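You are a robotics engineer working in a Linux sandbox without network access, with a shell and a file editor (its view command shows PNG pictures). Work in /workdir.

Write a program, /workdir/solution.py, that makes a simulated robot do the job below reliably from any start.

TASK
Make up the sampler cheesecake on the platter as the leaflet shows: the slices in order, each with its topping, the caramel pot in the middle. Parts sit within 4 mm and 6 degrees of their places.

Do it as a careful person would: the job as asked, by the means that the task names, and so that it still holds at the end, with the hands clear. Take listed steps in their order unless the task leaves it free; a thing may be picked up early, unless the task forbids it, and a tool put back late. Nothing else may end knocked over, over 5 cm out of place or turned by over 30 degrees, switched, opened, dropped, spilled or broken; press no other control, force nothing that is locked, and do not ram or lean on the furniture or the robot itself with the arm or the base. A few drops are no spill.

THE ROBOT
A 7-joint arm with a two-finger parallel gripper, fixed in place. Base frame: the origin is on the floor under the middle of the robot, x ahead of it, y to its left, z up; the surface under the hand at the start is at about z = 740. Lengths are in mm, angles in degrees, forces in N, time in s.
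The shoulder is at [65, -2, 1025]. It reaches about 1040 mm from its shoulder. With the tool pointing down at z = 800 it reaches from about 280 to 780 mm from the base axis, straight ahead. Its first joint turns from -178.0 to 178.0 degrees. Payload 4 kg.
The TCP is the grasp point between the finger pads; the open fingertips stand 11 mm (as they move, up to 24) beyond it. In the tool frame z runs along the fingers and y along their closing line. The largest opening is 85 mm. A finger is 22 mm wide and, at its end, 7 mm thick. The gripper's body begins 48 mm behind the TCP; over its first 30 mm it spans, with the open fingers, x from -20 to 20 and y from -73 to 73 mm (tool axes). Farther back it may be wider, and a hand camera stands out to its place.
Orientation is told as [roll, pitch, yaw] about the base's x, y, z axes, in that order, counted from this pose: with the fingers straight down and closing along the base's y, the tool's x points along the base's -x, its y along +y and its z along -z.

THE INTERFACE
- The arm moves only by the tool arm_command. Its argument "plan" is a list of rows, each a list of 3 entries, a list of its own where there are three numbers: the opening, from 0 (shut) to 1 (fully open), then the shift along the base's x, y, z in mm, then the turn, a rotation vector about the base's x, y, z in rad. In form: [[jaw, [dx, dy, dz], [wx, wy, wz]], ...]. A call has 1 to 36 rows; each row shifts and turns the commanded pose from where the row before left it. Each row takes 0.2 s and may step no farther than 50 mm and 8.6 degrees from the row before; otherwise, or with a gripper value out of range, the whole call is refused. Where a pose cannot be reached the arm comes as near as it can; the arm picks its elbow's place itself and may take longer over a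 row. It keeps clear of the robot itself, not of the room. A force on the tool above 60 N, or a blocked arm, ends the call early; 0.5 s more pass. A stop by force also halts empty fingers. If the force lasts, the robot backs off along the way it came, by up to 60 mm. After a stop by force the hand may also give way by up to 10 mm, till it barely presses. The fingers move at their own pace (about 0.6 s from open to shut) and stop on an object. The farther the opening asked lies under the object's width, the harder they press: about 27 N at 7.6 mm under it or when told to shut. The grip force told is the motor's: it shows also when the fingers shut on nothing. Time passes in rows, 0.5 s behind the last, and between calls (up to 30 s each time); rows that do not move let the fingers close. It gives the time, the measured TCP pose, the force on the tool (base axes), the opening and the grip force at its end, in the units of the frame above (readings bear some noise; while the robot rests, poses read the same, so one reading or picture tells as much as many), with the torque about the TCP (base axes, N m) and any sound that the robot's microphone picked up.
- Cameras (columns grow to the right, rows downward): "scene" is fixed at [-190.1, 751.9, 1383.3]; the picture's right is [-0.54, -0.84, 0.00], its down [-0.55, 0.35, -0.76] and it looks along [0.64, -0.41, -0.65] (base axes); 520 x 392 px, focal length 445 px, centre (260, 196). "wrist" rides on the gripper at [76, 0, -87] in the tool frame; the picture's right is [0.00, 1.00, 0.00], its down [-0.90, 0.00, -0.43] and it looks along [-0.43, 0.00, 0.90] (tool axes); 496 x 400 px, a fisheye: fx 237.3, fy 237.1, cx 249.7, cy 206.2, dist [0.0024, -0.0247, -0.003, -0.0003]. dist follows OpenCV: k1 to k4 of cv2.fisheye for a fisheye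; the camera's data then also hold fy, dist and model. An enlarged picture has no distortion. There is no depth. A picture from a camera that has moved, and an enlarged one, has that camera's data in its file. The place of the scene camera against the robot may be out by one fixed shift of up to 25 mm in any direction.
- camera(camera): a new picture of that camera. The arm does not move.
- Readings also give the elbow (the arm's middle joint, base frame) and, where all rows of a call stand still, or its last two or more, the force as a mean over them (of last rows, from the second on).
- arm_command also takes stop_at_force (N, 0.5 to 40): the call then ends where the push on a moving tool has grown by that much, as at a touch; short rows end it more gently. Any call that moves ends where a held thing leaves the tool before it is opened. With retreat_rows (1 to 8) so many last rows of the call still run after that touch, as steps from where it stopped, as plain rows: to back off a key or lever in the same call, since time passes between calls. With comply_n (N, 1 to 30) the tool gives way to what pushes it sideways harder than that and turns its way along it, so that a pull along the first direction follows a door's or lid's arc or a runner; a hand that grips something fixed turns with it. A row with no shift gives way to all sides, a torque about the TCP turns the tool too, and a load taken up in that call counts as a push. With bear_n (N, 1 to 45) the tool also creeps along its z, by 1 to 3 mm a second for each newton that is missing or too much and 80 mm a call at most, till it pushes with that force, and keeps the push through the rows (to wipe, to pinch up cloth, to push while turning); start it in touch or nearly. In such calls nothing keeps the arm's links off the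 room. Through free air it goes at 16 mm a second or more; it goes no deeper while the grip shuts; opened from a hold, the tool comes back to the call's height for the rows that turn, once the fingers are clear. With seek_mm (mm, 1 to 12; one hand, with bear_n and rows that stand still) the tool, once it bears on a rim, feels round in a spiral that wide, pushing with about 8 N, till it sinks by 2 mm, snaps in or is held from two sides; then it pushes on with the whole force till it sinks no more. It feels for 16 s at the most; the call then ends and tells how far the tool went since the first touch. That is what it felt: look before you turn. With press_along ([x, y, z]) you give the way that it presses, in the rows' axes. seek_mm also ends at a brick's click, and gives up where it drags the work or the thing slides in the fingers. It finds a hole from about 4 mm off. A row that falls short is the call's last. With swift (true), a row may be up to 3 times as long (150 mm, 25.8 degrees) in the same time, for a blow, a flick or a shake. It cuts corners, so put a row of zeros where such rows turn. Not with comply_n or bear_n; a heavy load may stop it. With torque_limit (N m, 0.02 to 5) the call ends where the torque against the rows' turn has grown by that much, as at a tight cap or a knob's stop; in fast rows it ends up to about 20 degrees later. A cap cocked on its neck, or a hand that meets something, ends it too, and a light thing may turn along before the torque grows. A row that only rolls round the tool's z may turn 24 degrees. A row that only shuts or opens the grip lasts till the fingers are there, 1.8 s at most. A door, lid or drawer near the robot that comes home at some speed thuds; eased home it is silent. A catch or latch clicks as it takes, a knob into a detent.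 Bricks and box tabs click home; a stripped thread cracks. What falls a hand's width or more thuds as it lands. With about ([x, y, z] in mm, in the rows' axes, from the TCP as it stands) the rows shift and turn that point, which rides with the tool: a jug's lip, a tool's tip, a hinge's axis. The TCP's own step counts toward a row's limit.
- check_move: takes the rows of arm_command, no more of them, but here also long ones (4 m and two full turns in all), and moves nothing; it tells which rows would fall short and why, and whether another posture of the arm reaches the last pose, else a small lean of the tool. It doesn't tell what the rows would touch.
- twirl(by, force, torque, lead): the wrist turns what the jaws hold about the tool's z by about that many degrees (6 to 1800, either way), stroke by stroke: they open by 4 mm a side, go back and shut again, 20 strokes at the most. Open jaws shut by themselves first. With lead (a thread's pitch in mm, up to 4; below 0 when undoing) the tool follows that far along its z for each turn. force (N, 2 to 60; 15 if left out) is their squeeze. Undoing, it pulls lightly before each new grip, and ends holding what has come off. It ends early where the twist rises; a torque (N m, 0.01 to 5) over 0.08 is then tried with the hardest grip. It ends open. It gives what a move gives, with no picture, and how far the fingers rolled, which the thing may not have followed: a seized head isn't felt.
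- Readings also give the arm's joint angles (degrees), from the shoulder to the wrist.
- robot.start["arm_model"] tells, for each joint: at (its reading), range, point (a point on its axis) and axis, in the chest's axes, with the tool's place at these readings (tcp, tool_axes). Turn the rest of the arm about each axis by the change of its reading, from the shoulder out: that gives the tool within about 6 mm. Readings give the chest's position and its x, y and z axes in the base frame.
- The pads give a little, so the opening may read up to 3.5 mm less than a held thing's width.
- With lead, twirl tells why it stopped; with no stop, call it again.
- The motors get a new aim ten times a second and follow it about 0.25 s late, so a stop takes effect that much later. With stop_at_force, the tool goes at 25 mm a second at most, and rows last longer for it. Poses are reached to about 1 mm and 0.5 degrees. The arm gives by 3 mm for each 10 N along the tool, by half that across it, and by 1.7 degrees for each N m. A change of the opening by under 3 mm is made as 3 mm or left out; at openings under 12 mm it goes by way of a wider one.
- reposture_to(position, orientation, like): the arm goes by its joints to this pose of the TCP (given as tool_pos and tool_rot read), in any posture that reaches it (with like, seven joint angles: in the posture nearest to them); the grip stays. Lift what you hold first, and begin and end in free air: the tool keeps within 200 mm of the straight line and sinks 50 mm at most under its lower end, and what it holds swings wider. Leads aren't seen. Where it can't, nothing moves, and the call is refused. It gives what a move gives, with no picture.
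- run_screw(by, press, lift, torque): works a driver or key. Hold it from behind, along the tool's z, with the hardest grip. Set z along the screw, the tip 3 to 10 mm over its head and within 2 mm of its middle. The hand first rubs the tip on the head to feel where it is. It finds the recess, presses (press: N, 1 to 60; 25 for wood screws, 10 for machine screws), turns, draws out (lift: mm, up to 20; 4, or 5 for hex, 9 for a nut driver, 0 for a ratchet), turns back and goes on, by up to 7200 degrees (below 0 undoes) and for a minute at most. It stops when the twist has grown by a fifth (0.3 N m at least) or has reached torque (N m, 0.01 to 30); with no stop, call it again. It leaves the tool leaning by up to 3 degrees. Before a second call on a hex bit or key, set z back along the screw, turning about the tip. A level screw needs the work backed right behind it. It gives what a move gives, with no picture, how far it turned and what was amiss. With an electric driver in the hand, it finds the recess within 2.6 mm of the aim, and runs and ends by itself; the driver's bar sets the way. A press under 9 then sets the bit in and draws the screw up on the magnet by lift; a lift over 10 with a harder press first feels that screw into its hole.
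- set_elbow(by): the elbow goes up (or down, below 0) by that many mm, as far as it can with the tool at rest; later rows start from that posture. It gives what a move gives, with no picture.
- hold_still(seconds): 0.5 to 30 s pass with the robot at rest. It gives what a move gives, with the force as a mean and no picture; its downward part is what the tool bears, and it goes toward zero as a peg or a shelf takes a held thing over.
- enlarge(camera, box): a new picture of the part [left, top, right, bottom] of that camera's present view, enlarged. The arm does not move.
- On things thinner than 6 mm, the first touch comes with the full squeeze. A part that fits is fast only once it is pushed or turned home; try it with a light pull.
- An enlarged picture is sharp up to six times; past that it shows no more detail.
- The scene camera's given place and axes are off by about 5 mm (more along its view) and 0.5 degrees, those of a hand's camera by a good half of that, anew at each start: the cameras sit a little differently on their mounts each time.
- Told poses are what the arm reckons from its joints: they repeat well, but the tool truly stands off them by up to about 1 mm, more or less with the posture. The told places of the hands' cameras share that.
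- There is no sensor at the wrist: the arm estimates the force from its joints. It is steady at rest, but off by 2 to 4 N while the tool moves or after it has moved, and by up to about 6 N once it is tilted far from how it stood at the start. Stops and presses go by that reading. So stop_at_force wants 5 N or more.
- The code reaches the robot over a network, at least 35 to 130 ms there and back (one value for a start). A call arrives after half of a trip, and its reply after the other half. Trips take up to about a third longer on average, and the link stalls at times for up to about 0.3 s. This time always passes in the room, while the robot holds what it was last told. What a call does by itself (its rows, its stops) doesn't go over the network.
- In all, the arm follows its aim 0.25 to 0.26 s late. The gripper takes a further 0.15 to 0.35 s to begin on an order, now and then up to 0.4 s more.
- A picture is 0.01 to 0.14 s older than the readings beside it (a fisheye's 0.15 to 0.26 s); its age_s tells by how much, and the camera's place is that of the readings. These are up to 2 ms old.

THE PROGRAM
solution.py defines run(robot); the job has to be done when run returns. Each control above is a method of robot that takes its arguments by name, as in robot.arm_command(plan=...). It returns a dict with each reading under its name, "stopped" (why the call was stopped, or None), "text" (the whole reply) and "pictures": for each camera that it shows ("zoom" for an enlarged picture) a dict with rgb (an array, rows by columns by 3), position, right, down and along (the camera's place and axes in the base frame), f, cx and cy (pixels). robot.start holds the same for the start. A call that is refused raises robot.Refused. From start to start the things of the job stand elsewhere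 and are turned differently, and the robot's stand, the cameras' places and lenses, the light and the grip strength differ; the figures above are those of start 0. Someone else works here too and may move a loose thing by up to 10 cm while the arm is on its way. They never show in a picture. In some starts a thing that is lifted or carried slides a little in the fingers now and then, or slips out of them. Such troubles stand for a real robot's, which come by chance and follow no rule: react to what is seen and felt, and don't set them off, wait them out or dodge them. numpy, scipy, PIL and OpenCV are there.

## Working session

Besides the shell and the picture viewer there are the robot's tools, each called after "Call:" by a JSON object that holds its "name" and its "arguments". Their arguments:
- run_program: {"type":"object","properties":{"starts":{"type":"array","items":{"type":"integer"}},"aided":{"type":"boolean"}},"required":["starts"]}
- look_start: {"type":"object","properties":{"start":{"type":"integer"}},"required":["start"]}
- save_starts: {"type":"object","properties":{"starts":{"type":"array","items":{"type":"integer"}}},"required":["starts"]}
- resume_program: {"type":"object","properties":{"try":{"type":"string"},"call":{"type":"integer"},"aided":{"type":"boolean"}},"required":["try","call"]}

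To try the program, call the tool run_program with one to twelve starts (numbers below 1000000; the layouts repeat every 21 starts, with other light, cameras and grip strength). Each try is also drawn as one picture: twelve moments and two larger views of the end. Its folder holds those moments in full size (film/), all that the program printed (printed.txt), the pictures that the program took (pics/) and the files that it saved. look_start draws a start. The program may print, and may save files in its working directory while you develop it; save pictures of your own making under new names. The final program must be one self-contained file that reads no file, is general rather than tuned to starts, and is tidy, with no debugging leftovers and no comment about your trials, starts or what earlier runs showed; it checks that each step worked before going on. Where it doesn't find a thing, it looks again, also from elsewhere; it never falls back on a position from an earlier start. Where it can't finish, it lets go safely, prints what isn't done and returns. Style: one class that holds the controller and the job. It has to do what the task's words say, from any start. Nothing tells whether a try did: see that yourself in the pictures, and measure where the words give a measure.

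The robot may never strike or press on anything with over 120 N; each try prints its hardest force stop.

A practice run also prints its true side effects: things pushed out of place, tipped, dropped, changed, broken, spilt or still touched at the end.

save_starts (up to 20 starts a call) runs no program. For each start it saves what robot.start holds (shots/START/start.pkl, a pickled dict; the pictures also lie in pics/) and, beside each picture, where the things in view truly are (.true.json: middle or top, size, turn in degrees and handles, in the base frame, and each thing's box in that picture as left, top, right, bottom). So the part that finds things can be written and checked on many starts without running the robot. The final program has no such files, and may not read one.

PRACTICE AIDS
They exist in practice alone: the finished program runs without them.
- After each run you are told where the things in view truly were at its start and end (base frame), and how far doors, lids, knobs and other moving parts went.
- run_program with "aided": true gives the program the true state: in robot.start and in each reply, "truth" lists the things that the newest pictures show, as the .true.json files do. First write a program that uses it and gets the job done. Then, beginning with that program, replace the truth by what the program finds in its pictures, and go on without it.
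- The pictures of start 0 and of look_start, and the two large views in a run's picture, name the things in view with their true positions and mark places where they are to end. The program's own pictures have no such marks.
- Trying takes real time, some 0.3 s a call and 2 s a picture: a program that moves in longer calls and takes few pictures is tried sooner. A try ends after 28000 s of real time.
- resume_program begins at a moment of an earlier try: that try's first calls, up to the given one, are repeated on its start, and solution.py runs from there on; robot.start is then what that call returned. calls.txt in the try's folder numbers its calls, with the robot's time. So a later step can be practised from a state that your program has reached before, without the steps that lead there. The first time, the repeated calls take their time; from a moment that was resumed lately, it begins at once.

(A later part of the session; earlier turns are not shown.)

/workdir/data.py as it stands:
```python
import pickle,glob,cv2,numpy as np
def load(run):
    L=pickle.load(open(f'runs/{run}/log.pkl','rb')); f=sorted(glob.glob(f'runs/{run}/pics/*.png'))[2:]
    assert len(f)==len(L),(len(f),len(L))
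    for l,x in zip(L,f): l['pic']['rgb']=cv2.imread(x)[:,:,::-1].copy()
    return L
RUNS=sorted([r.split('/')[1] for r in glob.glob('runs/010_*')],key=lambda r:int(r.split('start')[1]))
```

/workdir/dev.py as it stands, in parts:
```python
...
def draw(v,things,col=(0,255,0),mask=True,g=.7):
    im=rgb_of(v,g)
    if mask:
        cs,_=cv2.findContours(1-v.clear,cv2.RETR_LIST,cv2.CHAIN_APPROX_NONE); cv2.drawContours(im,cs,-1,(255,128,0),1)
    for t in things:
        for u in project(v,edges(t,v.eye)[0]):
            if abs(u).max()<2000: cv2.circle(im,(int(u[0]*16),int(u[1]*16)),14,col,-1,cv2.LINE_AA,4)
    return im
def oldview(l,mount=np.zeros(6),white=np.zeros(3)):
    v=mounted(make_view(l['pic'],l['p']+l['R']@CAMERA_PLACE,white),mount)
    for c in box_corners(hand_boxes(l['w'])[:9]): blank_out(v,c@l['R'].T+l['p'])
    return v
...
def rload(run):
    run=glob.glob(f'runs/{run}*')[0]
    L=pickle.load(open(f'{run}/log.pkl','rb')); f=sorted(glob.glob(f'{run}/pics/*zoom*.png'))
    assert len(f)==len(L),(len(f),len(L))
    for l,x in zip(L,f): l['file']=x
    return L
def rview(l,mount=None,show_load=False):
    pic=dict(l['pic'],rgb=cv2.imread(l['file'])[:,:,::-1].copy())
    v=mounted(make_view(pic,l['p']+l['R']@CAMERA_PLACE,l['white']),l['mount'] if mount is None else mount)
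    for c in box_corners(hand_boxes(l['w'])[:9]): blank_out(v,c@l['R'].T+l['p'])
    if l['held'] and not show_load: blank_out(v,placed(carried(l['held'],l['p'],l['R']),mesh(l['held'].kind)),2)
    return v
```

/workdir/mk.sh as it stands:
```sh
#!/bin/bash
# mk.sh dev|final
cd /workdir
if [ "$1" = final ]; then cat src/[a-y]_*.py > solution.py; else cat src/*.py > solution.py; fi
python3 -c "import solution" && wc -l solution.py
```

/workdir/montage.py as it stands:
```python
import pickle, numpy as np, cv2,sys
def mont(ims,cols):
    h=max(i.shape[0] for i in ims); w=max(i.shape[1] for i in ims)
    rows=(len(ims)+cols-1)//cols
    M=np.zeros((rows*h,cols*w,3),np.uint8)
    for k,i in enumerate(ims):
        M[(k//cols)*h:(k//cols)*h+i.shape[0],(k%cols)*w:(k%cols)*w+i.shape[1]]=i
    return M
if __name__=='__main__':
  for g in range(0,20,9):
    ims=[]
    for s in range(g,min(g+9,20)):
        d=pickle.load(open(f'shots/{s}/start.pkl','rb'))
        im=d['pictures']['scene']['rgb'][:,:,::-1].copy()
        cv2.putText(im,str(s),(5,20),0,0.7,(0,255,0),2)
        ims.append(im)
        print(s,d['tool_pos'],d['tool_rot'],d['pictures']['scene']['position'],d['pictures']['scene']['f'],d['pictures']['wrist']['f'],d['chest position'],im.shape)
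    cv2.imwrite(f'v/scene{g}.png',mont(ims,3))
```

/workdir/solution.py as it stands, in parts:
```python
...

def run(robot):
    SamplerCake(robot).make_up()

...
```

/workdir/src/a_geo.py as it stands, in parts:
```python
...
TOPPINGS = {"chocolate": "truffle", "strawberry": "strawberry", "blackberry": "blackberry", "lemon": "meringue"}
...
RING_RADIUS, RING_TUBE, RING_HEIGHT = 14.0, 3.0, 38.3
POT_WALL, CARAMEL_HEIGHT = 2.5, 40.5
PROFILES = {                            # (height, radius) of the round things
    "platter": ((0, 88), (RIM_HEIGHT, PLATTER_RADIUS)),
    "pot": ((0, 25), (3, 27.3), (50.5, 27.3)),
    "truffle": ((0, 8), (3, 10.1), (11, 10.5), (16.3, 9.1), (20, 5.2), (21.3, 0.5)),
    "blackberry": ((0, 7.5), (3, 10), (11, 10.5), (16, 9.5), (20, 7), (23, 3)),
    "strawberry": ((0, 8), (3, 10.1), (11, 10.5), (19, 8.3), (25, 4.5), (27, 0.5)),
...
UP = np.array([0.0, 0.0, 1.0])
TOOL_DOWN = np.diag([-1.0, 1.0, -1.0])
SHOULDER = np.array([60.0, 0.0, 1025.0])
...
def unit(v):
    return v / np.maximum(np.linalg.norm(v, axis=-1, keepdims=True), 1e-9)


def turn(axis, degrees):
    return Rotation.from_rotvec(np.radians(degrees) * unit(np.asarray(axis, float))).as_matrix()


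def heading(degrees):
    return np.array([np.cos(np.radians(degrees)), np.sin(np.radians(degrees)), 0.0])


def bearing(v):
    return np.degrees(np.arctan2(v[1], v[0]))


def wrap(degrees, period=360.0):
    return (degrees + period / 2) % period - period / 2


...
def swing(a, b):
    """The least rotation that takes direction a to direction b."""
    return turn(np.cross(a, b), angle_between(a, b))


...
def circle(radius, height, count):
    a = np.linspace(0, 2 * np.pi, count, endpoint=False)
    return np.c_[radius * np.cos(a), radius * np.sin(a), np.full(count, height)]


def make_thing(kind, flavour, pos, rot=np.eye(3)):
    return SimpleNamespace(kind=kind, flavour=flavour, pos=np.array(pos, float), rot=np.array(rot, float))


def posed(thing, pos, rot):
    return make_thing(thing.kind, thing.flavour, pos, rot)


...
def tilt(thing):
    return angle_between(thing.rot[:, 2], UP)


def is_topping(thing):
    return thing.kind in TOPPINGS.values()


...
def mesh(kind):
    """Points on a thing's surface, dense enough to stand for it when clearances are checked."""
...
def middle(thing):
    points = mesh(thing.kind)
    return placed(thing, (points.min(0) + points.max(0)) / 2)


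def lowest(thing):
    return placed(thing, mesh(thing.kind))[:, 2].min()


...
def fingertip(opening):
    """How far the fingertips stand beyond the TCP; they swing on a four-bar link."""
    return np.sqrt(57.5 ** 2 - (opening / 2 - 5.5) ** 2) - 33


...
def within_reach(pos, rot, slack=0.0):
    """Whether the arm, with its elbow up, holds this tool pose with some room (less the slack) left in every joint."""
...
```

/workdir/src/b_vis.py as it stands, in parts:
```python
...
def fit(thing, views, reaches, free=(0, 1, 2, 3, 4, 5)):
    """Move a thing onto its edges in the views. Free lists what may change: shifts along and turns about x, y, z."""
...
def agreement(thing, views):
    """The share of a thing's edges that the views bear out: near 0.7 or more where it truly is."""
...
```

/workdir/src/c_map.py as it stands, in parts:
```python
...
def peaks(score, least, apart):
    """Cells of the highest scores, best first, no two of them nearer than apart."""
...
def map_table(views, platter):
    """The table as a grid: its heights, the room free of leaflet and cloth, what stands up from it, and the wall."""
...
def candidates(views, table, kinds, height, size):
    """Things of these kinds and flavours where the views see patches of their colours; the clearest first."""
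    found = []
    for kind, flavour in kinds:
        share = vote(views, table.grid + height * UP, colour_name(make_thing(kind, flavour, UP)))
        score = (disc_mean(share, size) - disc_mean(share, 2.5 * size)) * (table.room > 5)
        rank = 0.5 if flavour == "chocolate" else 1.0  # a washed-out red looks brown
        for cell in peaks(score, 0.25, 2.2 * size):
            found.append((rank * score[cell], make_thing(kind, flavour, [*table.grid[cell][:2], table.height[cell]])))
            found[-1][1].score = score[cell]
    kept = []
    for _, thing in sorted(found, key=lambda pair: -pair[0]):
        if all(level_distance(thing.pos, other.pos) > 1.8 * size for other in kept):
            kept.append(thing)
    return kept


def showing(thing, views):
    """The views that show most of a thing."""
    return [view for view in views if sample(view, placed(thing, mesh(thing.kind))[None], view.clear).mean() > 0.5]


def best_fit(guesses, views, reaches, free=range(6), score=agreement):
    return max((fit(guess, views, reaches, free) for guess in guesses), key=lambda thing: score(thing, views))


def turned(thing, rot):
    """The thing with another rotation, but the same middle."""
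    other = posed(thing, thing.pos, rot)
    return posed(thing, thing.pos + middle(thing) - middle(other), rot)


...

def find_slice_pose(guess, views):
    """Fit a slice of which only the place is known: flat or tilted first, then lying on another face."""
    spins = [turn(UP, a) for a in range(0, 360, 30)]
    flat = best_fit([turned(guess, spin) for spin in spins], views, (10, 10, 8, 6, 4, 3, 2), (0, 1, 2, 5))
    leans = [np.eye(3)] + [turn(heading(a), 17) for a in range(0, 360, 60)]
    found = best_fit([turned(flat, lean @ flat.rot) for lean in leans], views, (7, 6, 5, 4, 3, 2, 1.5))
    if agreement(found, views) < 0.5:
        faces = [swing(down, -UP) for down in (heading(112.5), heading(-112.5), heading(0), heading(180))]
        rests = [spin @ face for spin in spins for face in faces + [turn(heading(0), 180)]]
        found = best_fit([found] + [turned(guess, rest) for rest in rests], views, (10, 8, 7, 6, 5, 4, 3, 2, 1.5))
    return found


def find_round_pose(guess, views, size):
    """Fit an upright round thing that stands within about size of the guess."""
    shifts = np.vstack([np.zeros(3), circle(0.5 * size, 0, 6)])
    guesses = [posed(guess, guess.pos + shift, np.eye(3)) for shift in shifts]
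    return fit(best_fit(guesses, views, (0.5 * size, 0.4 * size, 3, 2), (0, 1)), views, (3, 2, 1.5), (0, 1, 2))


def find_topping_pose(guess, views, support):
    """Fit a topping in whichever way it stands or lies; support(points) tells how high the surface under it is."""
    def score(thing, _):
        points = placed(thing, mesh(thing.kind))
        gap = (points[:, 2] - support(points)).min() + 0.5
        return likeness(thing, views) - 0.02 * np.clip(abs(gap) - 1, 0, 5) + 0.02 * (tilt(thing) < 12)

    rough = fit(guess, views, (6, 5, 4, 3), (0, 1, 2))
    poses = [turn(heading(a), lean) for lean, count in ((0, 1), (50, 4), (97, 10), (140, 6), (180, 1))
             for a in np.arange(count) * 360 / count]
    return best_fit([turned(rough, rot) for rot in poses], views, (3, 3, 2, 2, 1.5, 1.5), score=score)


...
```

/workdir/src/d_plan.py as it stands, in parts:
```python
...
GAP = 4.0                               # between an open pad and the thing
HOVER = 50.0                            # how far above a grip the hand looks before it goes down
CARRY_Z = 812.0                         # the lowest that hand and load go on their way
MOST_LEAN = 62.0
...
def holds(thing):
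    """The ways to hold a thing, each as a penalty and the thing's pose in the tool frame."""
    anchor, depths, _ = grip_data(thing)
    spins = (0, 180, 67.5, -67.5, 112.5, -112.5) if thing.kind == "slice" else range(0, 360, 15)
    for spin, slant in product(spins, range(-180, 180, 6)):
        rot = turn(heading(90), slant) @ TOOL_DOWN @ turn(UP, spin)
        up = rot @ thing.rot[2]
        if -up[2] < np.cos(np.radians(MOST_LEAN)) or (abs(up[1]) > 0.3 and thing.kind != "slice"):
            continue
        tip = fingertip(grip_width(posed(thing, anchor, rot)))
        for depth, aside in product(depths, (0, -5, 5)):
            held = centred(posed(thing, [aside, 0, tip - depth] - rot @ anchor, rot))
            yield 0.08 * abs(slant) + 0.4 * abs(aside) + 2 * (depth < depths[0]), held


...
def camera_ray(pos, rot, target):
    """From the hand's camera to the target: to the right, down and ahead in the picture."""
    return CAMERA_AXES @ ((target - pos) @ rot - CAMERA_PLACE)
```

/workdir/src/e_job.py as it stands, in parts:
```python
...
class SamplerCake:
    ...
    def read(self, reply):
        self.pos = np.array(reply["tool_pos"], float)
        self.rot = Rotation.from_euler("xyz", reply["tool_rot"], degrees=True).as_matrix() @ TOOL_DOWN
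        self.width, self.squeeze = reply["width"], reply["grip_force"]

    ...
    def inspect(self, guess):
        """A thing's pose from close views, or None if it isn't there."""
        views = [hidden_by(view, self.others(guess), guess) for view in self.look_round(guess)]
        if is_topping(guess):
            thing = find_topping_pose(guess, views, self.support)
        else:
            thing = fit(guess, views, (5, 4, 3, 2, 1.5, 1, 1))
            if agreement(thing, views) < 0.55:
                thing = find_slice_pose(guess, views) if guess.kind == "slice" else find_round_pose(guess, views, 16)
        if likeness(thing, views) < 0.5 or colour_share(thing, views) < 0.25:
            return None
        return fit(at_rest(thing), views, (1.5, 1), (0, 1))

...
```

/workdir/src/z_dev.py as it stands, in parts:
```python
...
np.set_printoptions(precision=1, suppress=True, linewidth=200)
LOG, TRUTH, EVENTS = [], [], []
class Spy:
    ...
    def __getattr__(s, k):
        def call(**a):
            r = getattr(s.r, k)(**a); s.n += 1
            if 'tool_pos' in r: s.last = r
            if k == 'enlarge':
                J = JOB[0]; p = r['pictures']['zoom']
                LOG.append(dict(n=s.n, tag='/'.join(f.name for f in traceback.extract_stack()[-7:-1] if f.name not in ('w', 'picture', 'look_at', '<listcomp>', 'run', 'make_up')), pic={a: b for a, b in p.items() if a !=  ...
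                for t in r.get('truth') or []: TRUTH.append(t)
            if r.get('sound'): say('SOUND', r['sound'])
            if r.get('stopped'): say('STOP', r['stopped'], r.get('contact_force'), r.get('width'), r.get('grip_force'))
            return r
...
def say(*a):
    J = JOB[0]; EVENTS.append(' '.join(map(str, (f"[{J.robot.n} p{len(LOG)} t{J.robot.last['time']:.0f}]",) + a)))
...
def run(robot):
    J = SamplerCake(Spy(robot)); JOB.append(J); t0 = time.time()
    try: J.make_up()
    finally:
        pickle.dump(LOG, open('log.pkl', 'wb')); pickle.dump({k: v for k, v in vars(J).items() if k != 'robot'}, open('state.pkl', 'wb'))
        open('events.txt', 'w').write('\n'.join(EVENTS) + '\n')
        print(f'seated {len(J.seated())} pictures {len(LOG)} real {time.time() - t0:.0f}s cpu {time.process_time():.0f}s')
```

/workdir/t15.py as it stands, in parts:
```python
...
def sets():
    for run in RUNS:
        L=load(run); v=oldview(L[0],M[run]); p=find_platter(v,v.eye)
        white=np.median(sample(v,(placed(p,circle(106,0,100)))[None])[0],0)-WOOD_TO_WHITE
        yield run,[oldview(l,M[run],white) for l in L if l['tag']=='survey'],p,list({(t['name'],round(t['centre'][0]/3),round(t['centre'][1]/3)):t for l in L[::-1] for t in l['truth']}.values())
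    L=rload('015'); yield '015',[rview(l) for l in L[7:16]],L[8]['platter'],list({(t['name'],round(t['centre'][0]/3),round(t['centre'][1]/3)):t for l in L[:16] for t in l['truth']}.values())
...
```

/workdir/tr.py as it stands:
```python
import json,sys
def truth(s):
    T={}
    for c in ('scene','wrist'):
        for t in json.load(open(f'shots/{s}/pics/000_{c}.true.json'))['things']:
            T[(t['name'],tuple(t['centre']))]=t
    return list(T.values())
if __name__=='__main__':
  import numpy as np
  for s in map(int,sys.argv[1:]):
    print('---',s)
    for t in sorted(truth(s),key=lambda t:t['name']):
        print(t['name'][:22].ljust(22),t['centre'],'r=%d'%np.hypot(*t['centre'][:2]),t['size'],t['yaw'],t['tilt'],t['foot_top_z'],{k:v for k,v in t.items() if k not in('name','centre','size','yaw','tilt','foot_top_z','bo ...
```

```bash
cd /workdir && python3 - <<'EOF'
p='src/c_map.py'; s=open(p).read()
s=s.replace("peaks(score, 0.25, 2.2 * size)","peaks(score, 0.35 if kind in TOPPINGS.values() else 0.15, 2.2 * size)")
s=s.replace("\n            found[-1][1].score = score[cell]","")
a=s.index('def find_slice_pose'); b=s.index('def find_topping_pose')
s=s[:a]+'''def find_level_pose(guess, views):
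    """Fit a thing of which only the place is roughly known, taking it to stand upright."""
    if guess.kind == "slice":
        spun = [turned(guess, turn(UP, a)) for a in range(0, 360, 30)]
        return best_fit(spun, views, (10, 10, 8, 6, 4, 3, 2), (0, 1, 2, 5))
    reach = 4 if is_topping(guess) else 8
    shifted = [posed(guess, guess.pos + shift, np.eye(3)) for shift in np.vstack([np.zeros(3), circle(reach, 0, 6)])]
    return fit(best_fit(shifted, views, (reach, 0.8 * reach, 3, 2), (0, 1)), views, (3, 2, 1.5), (0, 1, 2))


def find_large_pose(guess, views):
    """Fit a slice or the pot: level or leaning on an edge first, then a slice that lies on another face."""
    level = find_level_pose(guess, views)
    leans = [np.eye(3)] + [turn(heading(a), 17) for a in range(0, 360, 60)]
    found = best_fit([turned(level, lean @ level.rot) for lean in leans], views, (7, 6, 5, 4, 3, 2, 1.5))
    if guess.kind == "slice" and agreement(found, views) < 0.5:
        faces = [swing(down, -UP) for down in (heading(112.5), heading(-112.5), heading(0), heading(180))]
        rests = [turn(UP, a) @ face for a in range(0, 360, 30) for face in faces + [turn(heading(0), 180)]]
        found = best_fit([found] + [turned(guess, rest) for rest in rests], views, (10, 8, 7, 6, 5, 4, 3, 2, 1.5))
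    return found


'''+s[b:]
open(p,'w').write(s)
EOF
cat > t17.py <<'EOF'
from t15 import *
ims=[]
for run,vs,p,truth in sets():
    T=map_table(vs,p)
    for c in candidates(vs,T,[('pot','caramel')],35,24):
        w=showing(c,vs) or vs; f=find_large_pose(c,w); print(run,len(w),f.pos,'tilt %.0f low %.1f a %.2f'%(tilt(f),lowest(f),agreement(f,w)),[(t['centre'],t['tilt']) for t in truth if 'pot' in t['name']])
L=rload('015'); vs=[rview(l) for l in L[16:19]]
g=find_large_pose(f,vs); g=fit(g,vs,(1.5,1,1)); print(g.pos,middle(g),tilt(g),lowest(g),[agreement(g,[v]) for v in vs])
cv2.imwrite('v/a.png',mont([draw(v,[g]) for v in vs[:2]],2))
EOF
python3 t17.py 2>&1 | cut -c1-220
```

```text
010_start0 4 [703.24 239.76 747.39] tilt 3 low 746.1 a 0.39 [([704.0, 242.0, 775.0], 0)]
010_start3 2 [ 698.62 -309.04  747.51] tilt 4 low 745.9 a 0.46 []
010_start7 2 [758.58 108.08 741.84] tilt 12 low 736.5 a 0.51 []
010_start10 4 [676.89 215.47 747.12] tilt 5 low 744.8 a 0.43 []
010_start11 4 [683.83 314.28 749.06] tilt 6 low 746.5 a 0.43 []
010_start13 4 [663.73 354.7  747.2 ] tilt 6 low 744.7 a 0.37 []
010_start15 4 [748.3  353.85 748.77] tilt 1 low 748.5 a 0.50 []
010_start16 4 [708.51 110.09 749.58] tilt 2 low 748.9 a 0.50 [([709.0, 110.0, 775.0], 0)]
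015 5 [773.88  78.06 742.78] tilt 26 low 731.8 a 0.51 []
[781.07  76.44 746.23] [785.74  71.76 770.59] 15.183717068055664 739.678909443988 [np.float64(0.6272053452270802), np.float64(0.5473741082893294), np.float64(0.5941781112850267)]
```

View /workdir/v/a.png

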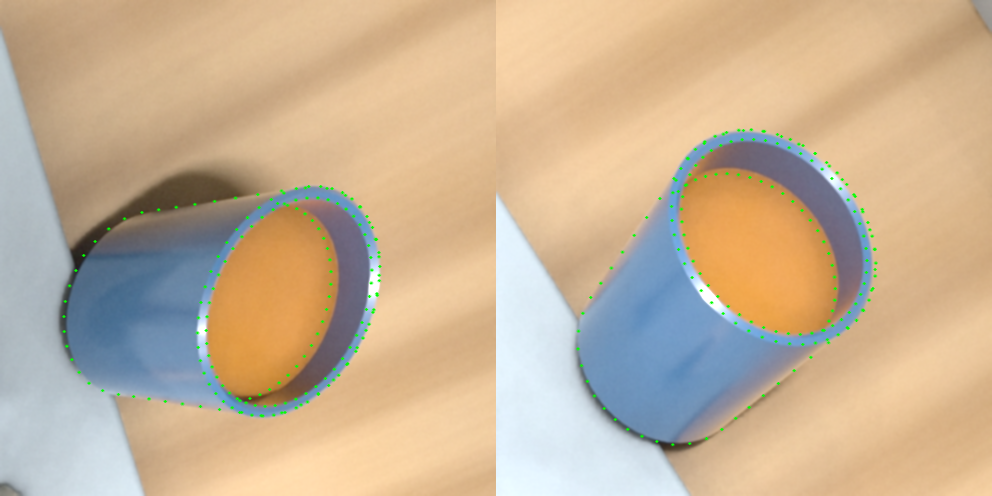

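```bash
cd /workdir && cat t9.py | head -20; cat > t18.py <<'EOF'
from dev import *
import dev
from tr import truth
print({tuple(t['size']) for s in range(40) for t in truth(s) if 'pot' in t['name']})
M=pickle.load(open('mounts.pkl','rb')); D=[]
for run in RUNS:
    L=load(run); ls=[l for l in L if 'pot' in l['tag']]
    if ls:
        t=[t for l in L for t in l['truth'] if 'pot' in t['name']][0]
        D.append(([oldview(l,M[run]) for l in ls],make_thing('pot','caramel',np.array(t['centre'])-[0,0,25])))
L=rload('015'); D.append(([rview(l) for l in L[16:18]],make_thing('pot','caramel',[781,76.4,746.2],turn([1,1,0],15))))
print(len(D),[len(d[0]) for d in D])
def ev(R,H,W,C,r0,z0):
    PROFILES['pot']=((0,r0),(z0,R),(H,R)); dev.POT_WALL=W; dev.CARAMEL_HEIGHT=C; mesh.cache_clear(); o=[]
    for vs,p in D:
        f=fit(p,vs,(4,3,2,1.5,1,1)); o.append((agreement(f,vs),lowest(f),tilt(f)))
    return np.array(o)
x=[27.3,50.5,2.5,40.5,25,3]; best=ev(*x); print(best.T)
for st in (1,.5,.5,.25,.25):
    for k in range(6):
        for sg in (-1,1):
            y=list(x); y[k]+=sg*st*(2 if k>2 else 1)
            if y[5]<=0 or y[4]>y[0]: continue
            o=ev(*y)
            if o[:,0].mean()>best[:,0].mean(): x,best=y,o
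print(x); print(best.T)
EOF
python3 t18.py 2>&1 | cut -c1-220
```

```text
from dev import *
M=pickle.load(open('mounts.pkl','rb')); ims=[]
for run in RUNS:
    L=load(run); ls=[l for l in L if 'thing' in l and 'pot' in l['thing']['name']]
    if not ls: continue
    t=ls[0]['thing']; vs=[oldview(l,M[run]) for l in ls]; th=make_thing('pot','caramel',np.array(t['centre'])-[0,0,25]); f=fit(th,vs,(3,2,1.5,1))
    print(run,t,f.pos-th.pos,agreement(f,vs)); ims+=[cv2.resize(draw(v,[f]),(400,400)) for v in vs]
    ws=showing(f,[oldview(l,M[run]) for l in L if l['tag']=='survey']); print(len(ws),[round(agreement(f,[w]),2) for w in ws])
    u=project(ws[0],middle(f)).astype(int); ims.append(cv2.resize(draw(ws[0],[f])[max(0,u[1]-60):u[1]+60,max(0,u[0]-60):u[0]+60],(400,400)))
a=cv2.imread('v/a.png'); cv2.imwrite('v/b.png',np.vstack([a,mont(ims[:4],4)]))
{(55.0, 55.0, 51.0)}
3 [3, 3, 2]
[[  0.65   0.67   0.58]
 [749.17 749.63 739.94]
 [  0.25   0.14  15.16]]
[27.55, 49.75, 3.0, 42.5, 26.0, 4.0]
[[  0.76   0.76   0.71]
 [749.55 750.12 739.86]
 [  0.51   0.13  15.99]]
```

```bash
cd /workdir && python3 - <<'EOF'
def sub(p,*pairs):
    s=open(p).read()
    for a,b in pairs:
        assert a in s,(p,a); s=s.replace(a,b)
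    open(p,'w').write(s)
open('edit.py','w').write('''def sub(p,*pairs):
    p='/workdir/src/'+p; s=open(p).read()
    for a,b in pairs:
        assert s.count(a)==1,(p,s.count(a),a); s=s.replace(a,b)
    open(p,'w').write(s)
def between(p,a,b,new):
    p='/workdir/src/'+p; s=open(p).read(); assert s.count(a)==1,(a,s.count(a)); i=s.index(a); j=s.index(b,i+1) if b else len(s)
    open(p,'w').write(s[:i]+new+s[j:])
''')
from edit import *
sub('a_geo.py',("POT_WALL, CARAMEL_HEIGHT = 2.5, 40.5","POT_WALL, CARAMEL_HEIGHT = 3.0, 42.5"),('((0, 25), (3, 27.3), (50.5, 27.3))','((0, 26), (4, 27.5), (27, 27.5), (50, 27.5))'))
sub('d_plan.py',("(0, 180, 67.5, -67.5, 112.5, -112.5)","(90, -90, 22.5, -22.5, 157.5, -157.5)"),
 ("2 * (depth < depths[0]), held","2 * (depth < depths[0]) + 4 * (spin % 15 > 0), held"),
 ("HOVER = 50.0","HOVER = 60.0"),("CARRY_Z = 812.0","CARRY_Z = 820.0"))
sub('e_job.py',("""                if -0.6 < unit(camera_ray(*pose, target))[1] < -0.05 and within_reach(*pose) \\
""","""                _, down, ahead = unit(camera_ray(*pose, target))
                if -0.6 < down < -0.05 and ahead > 0.72 and within_reach(*pose) \\
"""),
("""        if guess.kind == "slice":
            guess = find_slice_pose(guess, far_views)
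        else:
            guess = find_round_pose(guess, far_views, 8 if is_topping(guess) else 16)
""","""        guess = (find_large_pose if guess.kind == "slice" else find_level_pose)(guess, far_views)
        if agreement(guess, far_views) < 0.3:
            return False
"""),
("""            thing = fit(guess, views, (5, 4, 3, 2, 1.5, 1, 1))
            if agreement(thing, views) < 0.55:
                thing = find_slice_pose(guess, views) if guess.kind == "slice" else find_round_pose(guess, views, 16)
""","""            thing = best_fit([guess, find_large_pose(guess, views)], views, (3, 2, 1.5, 1, 1))
"""))
sub('z_dev.py',("            if r.get('sound')","""            if k == 'arm_command': TRACE.append((s.n, r['time'], r['tool_pos'], r['tool_rot'], r['joint angles'], r['contact_force'], r['width'], r['grip_force'], len(a['plan'])))
            if 'reach' in r.get('text', '') or 'short' in r.get('text', ''): say('TEXT', r['text'][:420].replace('\\n', ' | '))
            if r.get('sound')"""),("LOG, TRUTH, EVENTS = [], [], []","LOG, TRUTH, EVENTS, TRACE = [], [], [], []"),
("        open('events.txt'","        open('trace.txt', 'w').write('\\n'.join(map(str, TRACE)))\n        open('events.txt'"))
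EOF
./mk.sh dev
```

```text
1276 solution.py
```

Call:
{"name": "run_program", "arguments": {"starts": [2], "aided": true}}

```text
start 2: the program ran to its end; ended at 730 s after 403 calls; force stops 0; side effects: sampler slice6 is still touched; picture: runs/016_start2/film.png
truly, at the start (base frame, mm): ribbed platter middle [532.0, 313.0, 748.0], turned 43.0 degrees; strawberry cheesecake slice middle [325.0, 377.0, 771.0], turned 135.0 degrees; lemon cheesecake slice middle [180.0, 408.0, 771.0], turned 154.0 degrees; chocolate cheesecake slice middle [383.0, 615.0, 771.0], turned -36.0 degrees; blackberry cheesecake slice middle [387.0, 439.0, 771.0], turned 135.0 degrees; strawberry cheesecake slice middle [320.0, 505.0, 771.0], turned 135.0 degrees; lemon cheesecake slice middle [460.0, 513.0, 771.0], turned -127.0 degrees; chocolate cheesecake slice middle [255.0, 278.0, 771.0], turned 79.0 degrees; blackberry cheesecake slice middle [234.0, 473.0, 771.0], turned 129.0 degrees; strawberry middle [720.0, 253.0, 763.0], turned -39.0 degrees; meringue middle [706.0, 89.0, 763.0], turned -123.0 degrees; truffle middle [564.0, 47.0, 761.0], turned 34.0 degrees; blackberry middle [507.0, 60.0, 761.0], turned 159.0 degrees; strawberry middle [619.0, 125.0, 763.0], turned -96.0 degrees; meringue middle [668.0, -41.0, 753.0], turned 133.0 degrees; truffle middle [748.0, 150.0, 761.0], turned 43.0 degrees
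truly, at the end (base frame, mm): ribbed platter middle [532.0, 313.0, 748.0], turned 43.0 degrees; strawberry cheesecake slice middle [494.0, 353.0, 773.0], turned 134.0 degrees; lemon cheesecake slice middle [587.0, 311.0, 773.0], turned -2.0 degrees; chocolate cheesecake slice middle [572.0, 350.0, 773.0], turned 43.0 degrees; blackberry cheesecake slice middle [387.0, 439.0, 771.0], turned 135.0 degrees; strawberry cheesecake slice middle [570.0, 273.0, 773.0], turned -47.0 degrees; lemon cheesecake slice middle [477.0, 315.0, 773.0], turned 179.0 degrees; chocolate cheesecake slice middle [329.0, 44.0, 870.0], turned 99.0 degrees; blackberry cheesecake slice middle [234.0, 473.0, 771.0], turned 129.0 degrees; strawberry middle [720.0, 253.0, 763.0], turned -39.0 degrees; meringue middle [706.0, 89.0, 763.0], turned -123.0 degrees; truffle middle [564.0, 47.0, 761.0], turned 34.0 degrees; blackberry middle [507.0, 60.0, 761.0], turned 159.0 degrees; strawberry middle [619.0, 125.0, 763.0], turned -96.0 degrees; meringue middle [668.0, -41.0, 753.0], turned 133.0 degrees; truffle middle [748.0, 150.0, 761.0], turned 43.0 degrees
Looking again, as the arm stopped: stopped in row 2: the held thing left the tool; the commanded pose is now the measured one.
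Looking again, as no chocolate slice can be taken.
Looking again, as no chocolate slice can be taken.
Looking again, as no chocolate slice can be taken.
seated 5 pictures 172 real 686s cpu 108s
```

```bash
cd /workdir && grep -v "inspect" runs/016_start2/events.txt | cut -c1-150 | head -90; grep inspect runs/016_start2/events.txt | grep -e None -e pot -e meringue| cut -c1-150
```

```text
[16 p7 t34] calibrated [531.9 313.  740. ] [-0.8 -0.9 -3.7] [ 0.5 -0.1 -0.1] d=[-0.1  0.   0.5] tilt 0/0 dyaw 0.5
[136 p67 t235] survey 17 right -44.9 wall 507
[136 p67 t235] hold strawberry slice slant 0 pos [-2.8  7.5 33.4] polar [564.3 229.6] lean 0
[138 p68 t242]    confirm strawberry slice [ 0.3 -0.3] -0.2 a=0.72 d=[ 0.1  0.  -0.3] tilt 0/0 dyaw 0.4
[140 p69 t246]    confirm strawberry slice [-0.4  0.4] -0.2 a=0.70 d=[-0.3  0.4 -0.3] tilt 0/0 dyaw 0.2
[145 p69 t252]    grip 51.1 52.8 5.0 -66.1
[146 p69 t254]    goal seat polar [585.3  83.1] lean 0
[148 p70 t261]    in hand 52.8 5.2 d=[-0.3 -0.1 -0.1] tilt 0/0 dyaw -0.2
[149 p71 t261]    confirm platter [ 0.2 -0.1] 0.0 a=0.66 d=[ 0.1 -0.1  0.5] tilt 0/0 dyaw 0.5
[154 p72 t268]    confirm strawberry slice [ 0.2 -0.4] -0.1 a=0.70 d=[ 0.2 -0.4 -0.4] tilt 0/0 dyaw 0.4
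[154 p72 t268]    SEATED strawberry slice [ 0.5 -0.1  0. ] -0.1
[154 p72 t268] hold strawberry slice slant 0 pos [ 0.  -0.  34.1] polar [460.7 170.3] lean 0
[156 p73 t274]    confirm strawberry slice [-0.1 -0.2] -0.2 a=0.70 d=[-0.5 -0.  -0.3] tilt 0/0 dyaw 0.1
[158 p74 t277]    confirm strawberry slice [0.1 0.3] 0.0 a=0.70 d=[-0.4  0.2 -0.3] tilt 0/0 dyaw 0.1
[159 p74 t279]    grip 47.5 49.3 5.7 -56.5
[160 p74 t281]    goal seat polar [559.5 184.5] lean 0
[162 p75 t283]    in hand 49.3 5.3 d=[ 0.4 -0.2  0.6] tilt 0/0 dyaw 0.3
[163 p76 t283]    confirm platter [0.1 0.6] 0.0 a=0.76 d=[0.2 0.5 0.5] tilt 0/0 dyaw 0.5
[175 p77 t299]    confirm strawberry slice [-0.1  0.3] 0.3 a=0.69 d=[ 0.2  0.6 -0.4] tilt 0/0 dyaw -0.2
[175 p77 t299]    SEATED strawberry slice [ 0.3 -0.1  0. ] 0.3
[175 p77 t299] hold lemon slice slant 0 pos [ 0.  -0.  34.1] polar [424.7 170.6] lean 0
[177 p78 t304]    confirm lemon slice [0.1 0.2] -0.1 a=0.75 d=[-0.5 -0.2 -0.3] tilt 0/0 dyaw 0.2
[179 p79 t307]    confirm lemon slice [-0.4 -0.4] 0.2 a=0.71 d=[-0.9 -0.6 -0.3] tilt 0/0 dyaw 0.4
[180 p79 t309]    grip 47.5 48.8 8.5 -59.1
[181 p79 t311]    goal seat polar [612.4  57.5] lean 0
[183 p80 t316]    in hand 48.8 8.6 d=[0.3 0.4 0.2] tilt 0/0 dyaw 0.7
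[184 p81 t316]    confirm platter [-0.1 -0.6] 0.0 a=0.80 d=[ 0.1 -0.1  0.5] tilt 0/0 dyaw 0.5
[191 p82 t326]    confirm lemon slice [ 0.1 -0.8] -0.4 a=0.80 d=[ 0.2 -0.4 -0.4] tilt 0/0 dyaw 0.1
[191 p82 t326]    SEATED lemon slice [ 0.1 -0.8  0. ] -0.4
[191 p82 t326] hold lemon slice slant 0 pos [ 0.  -0.  34.1] polar [650.6 271. ] lean 0
[193 p83 t335]    confirm lemon slice [ 0.3 -0.5] 0.0 a=0.79 d=[ 0.3 -0.4 -0.4] tilt 0/0 dyaw 0.0
[195 p84 t339]    confirm lemon slice [-0.2  0.3] -0.2 a=0.75 d=[ 0.1 -0.2 -0.4] tilt 0/0 dyaw -0.1
[196 p84 t340]    grip 47.5 49.3 5.9 -65.1
[197 p84 t342]    goal seat polar [522.3 231.9] lean 0
[199 p85 t345]    in hand 49.3 5.6 d=[-0.5  0.8  0.3] tilt 0/0 dyaw -0.5
[200 p86 t345]    confirm platter [-0.2  0.4] 0.0 a=0.79 d=[-0.1  0.3  0.5] tilt 0/0 dyaw 0.5
[210 p87 t358]    confirm lemon slice [ 0.5 -0. ] 0.2 a=0.80 d=[ 0.4 -0.3 -0.4] tilt 0/0 dyaw -0.3
[210 p87 t358]    SEATED lemon slice [-0.5  0.   0. ] 0.2
[210 p87 t358] hold chocolate slice slant 0 pos [ 0.   0.  34.1] polar [694.8 171.5] lean 0
[212 p88 t363]    confirm chocolate slice [ 0.1 -0.2] 0.3 a=0.74 d=[ 0.   0.  -0.3] tilt 0/0 dyaw 0.1
[214 p89 t366]    confirm chocolate slice [-0.3 -0.1] 0.3 a=0.72 d=[-0.3 -0.1 -0.3] tilt 0/0 dyaw 0.4
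[219 p89 t373]    grip 47.5 49.3 8.6 -48.9
[220 p89 t375]    goal seat polar [620.6 279.3] lean 0
[222 p90 t380]    in hand 49.3 9.1 d=[ 0.3 -0.4  0.4] tilt 0/0 dyaw 0.2
[223 p91 t380]    confirm platter [ 0.3 -0.3] 0.0 a=0.75 d=[ 0.2 -0.   0.5] tilt 0/0 dyaw 0.5
[233 p92 t393]    confirm chocolate slice [ 0.1 -0.7] -0.3 a=0.69 d=[ 0.1  0.1 -0.4] tilt 0/0 dyaw 0.2
[233 p92 t393]    SEATED chocolate slice [-0.4 -0.5  0. ] -0.3
[233 p92 t393] hold chocolate slice slant 0 pos [ 5.  -0.  34.1] polar [337.9 113.5] lean 0
[235 p93 t400]    confirm chocolate slice [-0.2  0.1] -0.3 a=0.75 d=[-0.1  0.5 -0.4] tilt 0/0 dyaw -0.0
[237 p94 t404]    confirm chocolate slice [-0.3  0. ] -0.1 a=0.73 d=[-0.4  0.5 -0.4] tilt 0/0 dyaw -0.2
[242 p94 t411] STOP stopped in row 2: the held thing left the tool; the commanded pose is now the measured one [-0.2, 0.5, -0.3] 49.5 3.8
[242 p94 t411] set_opening RAISED the arm stopped: stopped in row 2: the held thing left the tool; the commanded pose is now the measured one
[242 p94 t411] grip RAISED the arm stopped: stopped in row 2: the held thing left the tool; the commanded pose is now the measured one
[251 p98 t427] platter [532.3 312.9 740. ] d=[ 0.3 -0.1  0.5] tilt 0/0 dyaw 0.0
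[299 p122 t519] survey 11 right -44.7 wall 507
[308 p126 t538] platter [531.8 313.  740. ] d=[-0.2  0.   0.5] tilt 0/0 dyaw 0.5
[350 p147 t617] survey 11 right -44.9 wall 507
[359 p151 t638] platter [532.1 313.  740. ] d=[ 0.1 -0.   0.5] tilt 0/0 dyaw 0.5
[401 p172 t720] survey 11 right -45.0 wall 507
[40 p19 t74] inspect caramel pot [783.8  71.8 738.8] tilt 16 z 740.0 0.82 no truth
[94 p46 t170] inspect meringue [705.5  89.1 748.5] tilt 0 z 750.0 0.66 d=[-0.2  0.8  0. ] tilt 0/0 
[124 p61 t216] inspect meringue [667.3 -39.2 740.2] tilt 0 z 740.0 0.64 d=[-0.5  0.3  0. ] tilt 0/0 
[275 p110 t468] inspect chocolate slice [259.8 219.2 759.6] None 0.10 
[281 p113 t480] inspect chocolate slice [199.9 246.4 783.5] None 0.34 
[287 p116 t494] inspect chocolate slice [132.  359.1 784.1] None 0.28 
[293 p119 t507] inspect chocolate slice [173.5 354.3 766.7] None 0.07 
[299 p122 t519] inspect chocolate slice [330.8 184.4 761.3] None 0.19 
[332 p138 t579] inspect chocolate slice [258.  219.2 760. ] None 0.09 
[338 p141 t591] inspect chocolate slice [197.  248.5 779.4] None 0.11 
[344 p144 t605] inspect chocolate slice [140.6 348.  766.6] None 0.20 
[350 p147 t617] inspect chocolate slice [329.2 183.1 760.7] None 0.20 
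[383 p163 t681] inspect chocolate slice [199.1 246.4 784.2] None 0.43 
[389 p166 t693] inspect chocolate slice [259.9 218.4 759.3] None 0.09 
[395 p169 t708] inspect chocolate slice [129.3 362.7 788.4] None 0.27 
[401 p172 t720] inspect chocolate slice [337.5 158.2 760.7] None 0.10 
```

```bash
cd /workdir && python3 - <<'EOF'
T=[eval(l) for l in open('runs/016_start2/trace.txt')]
print(' '.join(f"{t[0]}:{t[4][2]:.0f}" for t in T if t[0]<243))
for t in T:
    if 163<=t[0]<=174 or 236<=t[0]<=244: print(t[0],t[1],t[2],t[3],t[5],t[6:])
EOF
```

```text
1:-69 3:-18 5:-12 7:12 9:27 11:-10 13:-32 15:-48 17:-11 19:-16 21:-23 23:-37 25:-58 27:-42 29:-40 31:-35 33:-26 35:-24 37:-32 39:-38 41:-44 43:-54 45:-48 47:-48 49:-59 51:-52 53:-53 55:-66 57:-59 59:-50 61:-53 63:-55 65:-53 67:-64 69:-60 71:-58 73:-68 75:-65 77:-53 79:-51 81:-50 83:-64 85:-77 87:-73 89:-53 91:-56 93:-51 95:-56 97:-59 99:-54 101:-56 103:-66 105:-61 107:-51 109:-60 111:-57 113:-55 115:-49 117:-52 119:-52 121:-58 123:-54 125:-54 127:-64 129:-60 131:-56 133:-50 135:-54 137:-69 139:-66 141:-66 142:-66 143:-66 144:-66 145:-66 146:-68 147:-35 150:-33 151:-33 152:-33 153:-36 155:-62 157:-56 159:-56 160:-62 161:-60 164:-60 165:-60 166:-60 167:-60 168:-58 169:-57 170:-57 171:-57 172:-57 173:-57 174:-60 176:-65 178:-59 180:-59 181:-65 182:-29 185:-29 186:-29 187:-27 188:-26 189:-26 190:-28 192:-66 194:-65 196:-65 197:-66 198:-63 201:-63 202:-63 203:-63 204:-63 205:-60 206:-60 207:-59 208:-59 209:-63 211:-51 213:-49 215:-49 216:-49 217:-49 218:-49 219:-49 220:-51 221:-64 224:-64 225:-63 226:-63 227:-63 228:-63 229:-63 230:-62 231:-62 232:-65 234:-38 236:-29 238:-29 239:-29 240:-29 241:-29 242:-29
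164 284.6 [493.5, 353.5, 846.1] [0.1, 0.4, -136.6] [-0.3, -0.1, 0.7] (49.3, 6.1, 3)
165 285.7 [494.7, 352.9, 846.3] [-0.1, 0.0, -136.3] [-0.6, 2.1, -1.7] (49.3, 5.5, 3)
166 286.9 [494.1, 353.3, 847.0] [-0.1, 0.0, -136.3] [0.3, 1.4, -1.7] (49.3, 6.1, 3)
167 288.1 [494.2, 353.2, 846.7] [-0.1, 0.0, -136.3] [0.2, 1.3, -1.7] (49.3, 6.1, 3)
168 291.2 [494.9, 353.8, 790.9] [-0.1, 0.0, -136.3] [0.0, -1.0, 0.1] (49.3, 5.8, 4)
169 292.4 [493.9, 353.5, 791.1] [0.4, 0.1, -136.3] [-0.7, -1.7, 0.2] (49.3, 5.7, 3)
170 293.6 [494.5, 353.3, 792.0] [0.0, 0.3, -136.6] [-1.2, -0.1, 0.3] (49.3, 5.6, 3)
171 294.8 [494.4, 353.3, 791.6] [0.0, 0.3, -136.6] [-1.2, -0.2, 0.3] (49.3, 5.7, 3)
172 295.9 [494.0, 353.4, 786.5] [0.1, -0.2, -136.1] [-0.7, 0.0, -0.5] (49.3, 5.4, 3)
173 297.3 [494.1, 353.4, 786.6] [0.1, -0.2, -136.1] [-0.7, 0.0, 0.2] (58.1, 0.0, 2)
174 299.1 [494.2, 353.3, 846.3] [0.1, -0.2, -136.1] [-0.7, -1.6, 0.2] (58.1, 0.0, 6)
236 403.9 [250.1, 279.1, 784.0] [-0.1, 0.0, 168.9] [-1.6, -0.6, -0.3] (58.3, 0.0, 5)
238 405.1 [250.2, 279.1, 784.1] [-0.1, 0.0, 168.9] [-1.6, -0.8, -0.2] (58.3, 0.0, 3)
239 406.3 [249.3, 279.7, 784.1] [-0.1, 0.0, 168.9] [-1.4, -0.7, 0.7] (58.3, 0.0, 3)
240 407.5 [249.3, 279.7, 784.1] [-0.1, 0.0, 168.9] [-1.4, -0.7, 0.6] (58.3, 0.1, 3)
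241 408.6 [250.0, 279.8, 784.1] [-0.1, 0.0, 168.9] [-0.5, -0.4, -0.1] (58.3, 0.1, 3)
242 410.9 [250.0, 279.6, 784.3] [0.0, 0.0, 168.9] [-0.2, 0.5, -0.3] (49.5, 3.8, 2)
243 412.9 [249.5, 279.7, 870.3] [0.0, 0.0, 168.9] [-0.5, -0.2, -0.4] (49.3, 6.3, 7)
244 417.5 [447.3, 256.1, 1037.9] [-0.2, 24.8, -146.6] [-0.5, -0.2, -2.9] (49.3, 6.4, 20)
```

```bash
cd /workdir && python3 - <<'EOF'
s=open('probe_tail.py').read()
s=s[:s.index('def run(robot)')]
open('probe_head.py','w').write(s)
EOF
cat > probe_tail.py <<'EOF'
def run(robot):
    s=P(robot)
    T=robot.start['truth']; P0=[t for t in T if 'platter' in t['name']][0]
    pl=np.array(P0['centre']); az=bearing(pl-SHOULDER); print(robot.start['joint angles'])
    s.go(s.p*[1,1,0]+[0,0,1100],s.R)
    s.read(robot.reposture_to(position=[*map(float,pl[:2]),900.],orientation=[0,0,float(wrap(az+180))],like=[az,0,0,90,0,60,0]))
    S=[t for t in T if 'slice' in t['name'] and 'cheese' in t['name'] and t['tilt']==0 and 420<np.hypot(*t['centre'][:2])<700]
    for k,t in enumerate(S[:2]):
        X=np.array(t['centre']); a=bearing(X-SHOULDER); yaw=a+180+wrap(t['yaw']+90-a,180); R=turn(UP,yaw)@TOOL_DOWN
        s.jaw=58/85; p=np.array([X[0],X[1],t['foot_top_z'][0]+13+fingertip(50)])
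        s.go(p+[0,0,100],R); q=s.r['joint angles']; e=s.r['elbow']; t0=s.r['time']; p0=s.p
        s.read(robot.set_elbow(by=300)); print('elbow',q,e,s.r['joint angles'],s.r['elbow'],s.r['time']-t0,s.p-p0,s.r['stopped'])
        s.go(p,R,15); print(s.r['joint angles'])
        if k==0:
            for w in (49,48.6,48.2):
                o=[]
                for i in range(10):
                    o.append(s.jaws(w)[1:]); o[-1]+=(s.jaws(58)[1],)
                print(w,o)
            s.jaws(48.4); s.go(p+[0,0,60],R)
            d=heading(P0['yaw']+22.5); yaw=az+180+wrap(bearing(d)+90-az,180); R2=turn(UP,yaw)@TOOL_DOWN
            g=np.array([*pl[:2],752+13+fingertip(50)])+55*d
            s.go(g+[0,0,60],R2)
            for dz in (8,5,4,3,2,1,0,-1,-2):
                s.go(g+[0,0,dz],R2); print(dz,round(s.p[2]-g[2],1),s.r['contact_force'][2],end='; ')
            s.jaws(58); s.go(g+[0,0,80],R2); r=robot.camera(camera='wrist'); print([x for x in r['truth'] if x['name']==t['name']])
        else:
            print(s.jaws(30)); s.read(robot.hold_still(seconds=2)); s.jaws(70); s.go(p+[0,0,60],R); robot.enlarge(camera='wrist',box=[180,120,320,260]); print('squeezed',t['name'])
EOF
cat src/a_geo.py probe_head.py probe_tail.py > solution.py
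```

```text
(no output)
```

Call:
{"name": "run_program", "arguments": {"starts": [2], "aided": true}}

```text
start 2: the program ran to its end; ended at 130 s after 88 calls; force stops 0; side effects: none; picture: runs/017_start2/film.png
truly, at the start (base frame, mm): ribbed platter middle [532.0, 313.0, 748.0], turned 43.0 degrees; strawberry cheesecake slice middle [325.0, 377.0, 771.0], turned 135.0 degrees; lemon cheesecake slice middle [180.0, 408.0, 771.0], turned 154.0 degrees; chocolate cheesecake slice middle [383.0, 615.0, 771.0], turned -36.0 degrees; blackberry cheesecake slice middle [387.0, 439.0, 771.0], turned 135.0 degrees; strawberry cheesecake slice middle [320.0, 505.0, 771.0], turned 135.0 degrees; lemon cheesecake slice middle [460.0, 513.0, 771.0], turned -127.0 degrees; chocolate cheesecake slice middle [255.0, 278.0, 771.0], turned 79.0 degrees; blackberry cheesecake slice middle [234.0, 473.0, 771.0], turned 129.0 degrees; strawberry middle [720.0, 253.0, 763.0], turned -39.0 degrees; meringue middle [706.0, 89.0, 763.0], turned -123.0 degrees; truffle middle [564.0, 47.0, 761.0], turned 34.0 degrees; blackberry middle [507.0, 60.0, 761.0], turned 159.0 degrees; strawberry middle [619.0, 125.0, 763.0], turned -96.0 degrees; meringue middle [668.0, -41.0, 753.0], turned 133.0 degrees; truffle middle [748.0, 150.0, 761.0], turned 43.0 degrees
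truly, at the end (base frame, mm): ribbed platter middle [532.0, 313.0, 748.0], turned 43.0 degrees; strawberry cheesecake slice middle [558.0, 362.0, 776.0], turned 65.0 degrees; lemon cheesecake slice middle [180.0, 408.0, 771.0], turned 154.0 degrees; chocolate cheesecake slice middle [383.0, 615.0, 771.0], turned -36.0 degrees; blackberry cheesecake slice middle [387.0, 439.0, 771.0], turned 135.0 degrees; strawberry cheesecake slice middle [320.0, 505.0, 771.0], turned 135.0 degrees; lemon cheesecake slice middle [460.0, 513.0, 771.0], turned -127.0 degrees; chocolate cheesecake slice middle [255.0, 278.0, 771.0], turned 79.0 degrees; blackberry cheesecake slice middle [234.0, 473.0, 771.0], turned 129.0 degrees; strawberry middle [720.0, 253.0, 763.0], turned -39.0 degrees; meringue middle [706.0, 89.0, 763.0], turned -123.0 degrees; truffle middle [564.0, 47.0, 761.0], turned 34.0 degrees; blackberry middle [507.0, 60.0, 761.0], turned 159.0 degrees; strawberry middle [619.0, 125.0, 763.0], turned -96.0 degrees; meringue middle [668.0, -41.0, 753.0], turned 133.0 degrees; truffle middle [748.0, 150.0, 761.0], turned 43.0 degrees
[-28.9, 28.2, -68.9, 79.6, 26.2, 89.5, 142.4]
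elbow [54.1, 30.1, -1.1, 98.0, 1.1, 51.5, -11.0] [188.0, 167.9, 1389.0] [54.1, 30.1, -1.1, 98.0, 1.0, 51.5, -10.9] [188.0, 167.9, 1389.0] 0.8000000000000007 [ 0.1 -0.1 -0.2] None
[53.7, 40.6, -1.4, 102.7, 1.3, 36.9, -11.0]
49 [(49.5, 2.3, 58.7), (49.5, 2.7, 58.3), (49.9, 1.0, 57.6), (49.5, 2.8, 58.3), (49.9, 0.8, 57.6), (49.5, 2.3, 58.3), (49.9, 0.8, 57.6), (49.5, 3.0, 58.3), (49.9, 1.1, 57.6), (49.5, 3.0, 58.3)]
48.6 [(49.5, 3.2, 58.3), (49.5, 3.8, 58.3), (49.5, 1.3, 57.6), (49.5, 2.9, 58.3), (49.5, 3.5, 58.3), (49.5, 3.8, 58.3), (49.5, 4.4, 58.3), (49.5, 3.4, 58.3), (49.5, 3.2, 58.3), (49.5, 3.5, 58.3)]
48.2 [(49.5, 4.0, 58.3), (49.5, 4.0, 58.3), (49.5, 4.1, 58.3), (49.5, 3.8, 58.3), (49.5, 3.9, 58.3), (49.5, 3.9, 58.3), (49.5, 3.8, 58.3), (49.5, 3.6, 58.3), (49.5, 3.9, 58.3), (49.5, 4.3, 58.3)]
8 7.8 -0.6; 5 4.6 -1.1; 4 4.5 -1.7; 3 3.5 2.0; 2 3.6 3.5; 1 1.6 5.0; 0 -0.3 2.1; -1 -0.3 3.7; -2 -0.5 3.8; [{'name': 'strawberry cheesecake slice', 'centre': [558.0, 362.0, 776.0], 'size': [50.0, 58.0, 41.0], 'yaw': 65.0, 'tilt': 8, 'foot_top_z': [752.0, 801.0]}, {'name': 'strawberry cheesecake slice', 'centre': [320.0, 505.0, 771.0], 'size': [50.0, 58.0, 41.0], 'yaw': 135.0, 'tilt': 0, 'foot_top_z': [750.0, 791.0]}]
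elbow [67.1, 27.3, -9.3, 104.3, 5.9, 48.9, -15.4] [139.8, 174.9, 1398.9] [67.0, 27.3, -9.3, 104.3, 5.9, 48.9, -15.4] [139.8, 174.9, 1398.9] 0.9000000000000057 [ 0.2 -0.1 -0.3] None
[69.0, 37.9, -6.6, 109.7, 7.8, 32.9, -17.0]
(30, 47.5, 41.2)
squeezed lemon cheesecake slice
```

```bash
cd /workdir && ls runs/017_start2/pics; python3 -c "
import cv2,glob
f=sorted(glob.glob('runs/017_start2/pics/*.png'))
a=cv2.imread(f[-1]); b=cv2.imread(f[-2]); 
import numpy as np
cv2.imwrite('v/a.png',np.hstack([cv2.resize(a,(450,450)),cv2.resize(b[60:340,110:390],(450,450))]))"
```

```text
000_scene.json
000_scene.png
000_wrist.json
000_wrist.png
100_wrist.json
100_wrist.png
110_zoom.json
110_zoom.png
```

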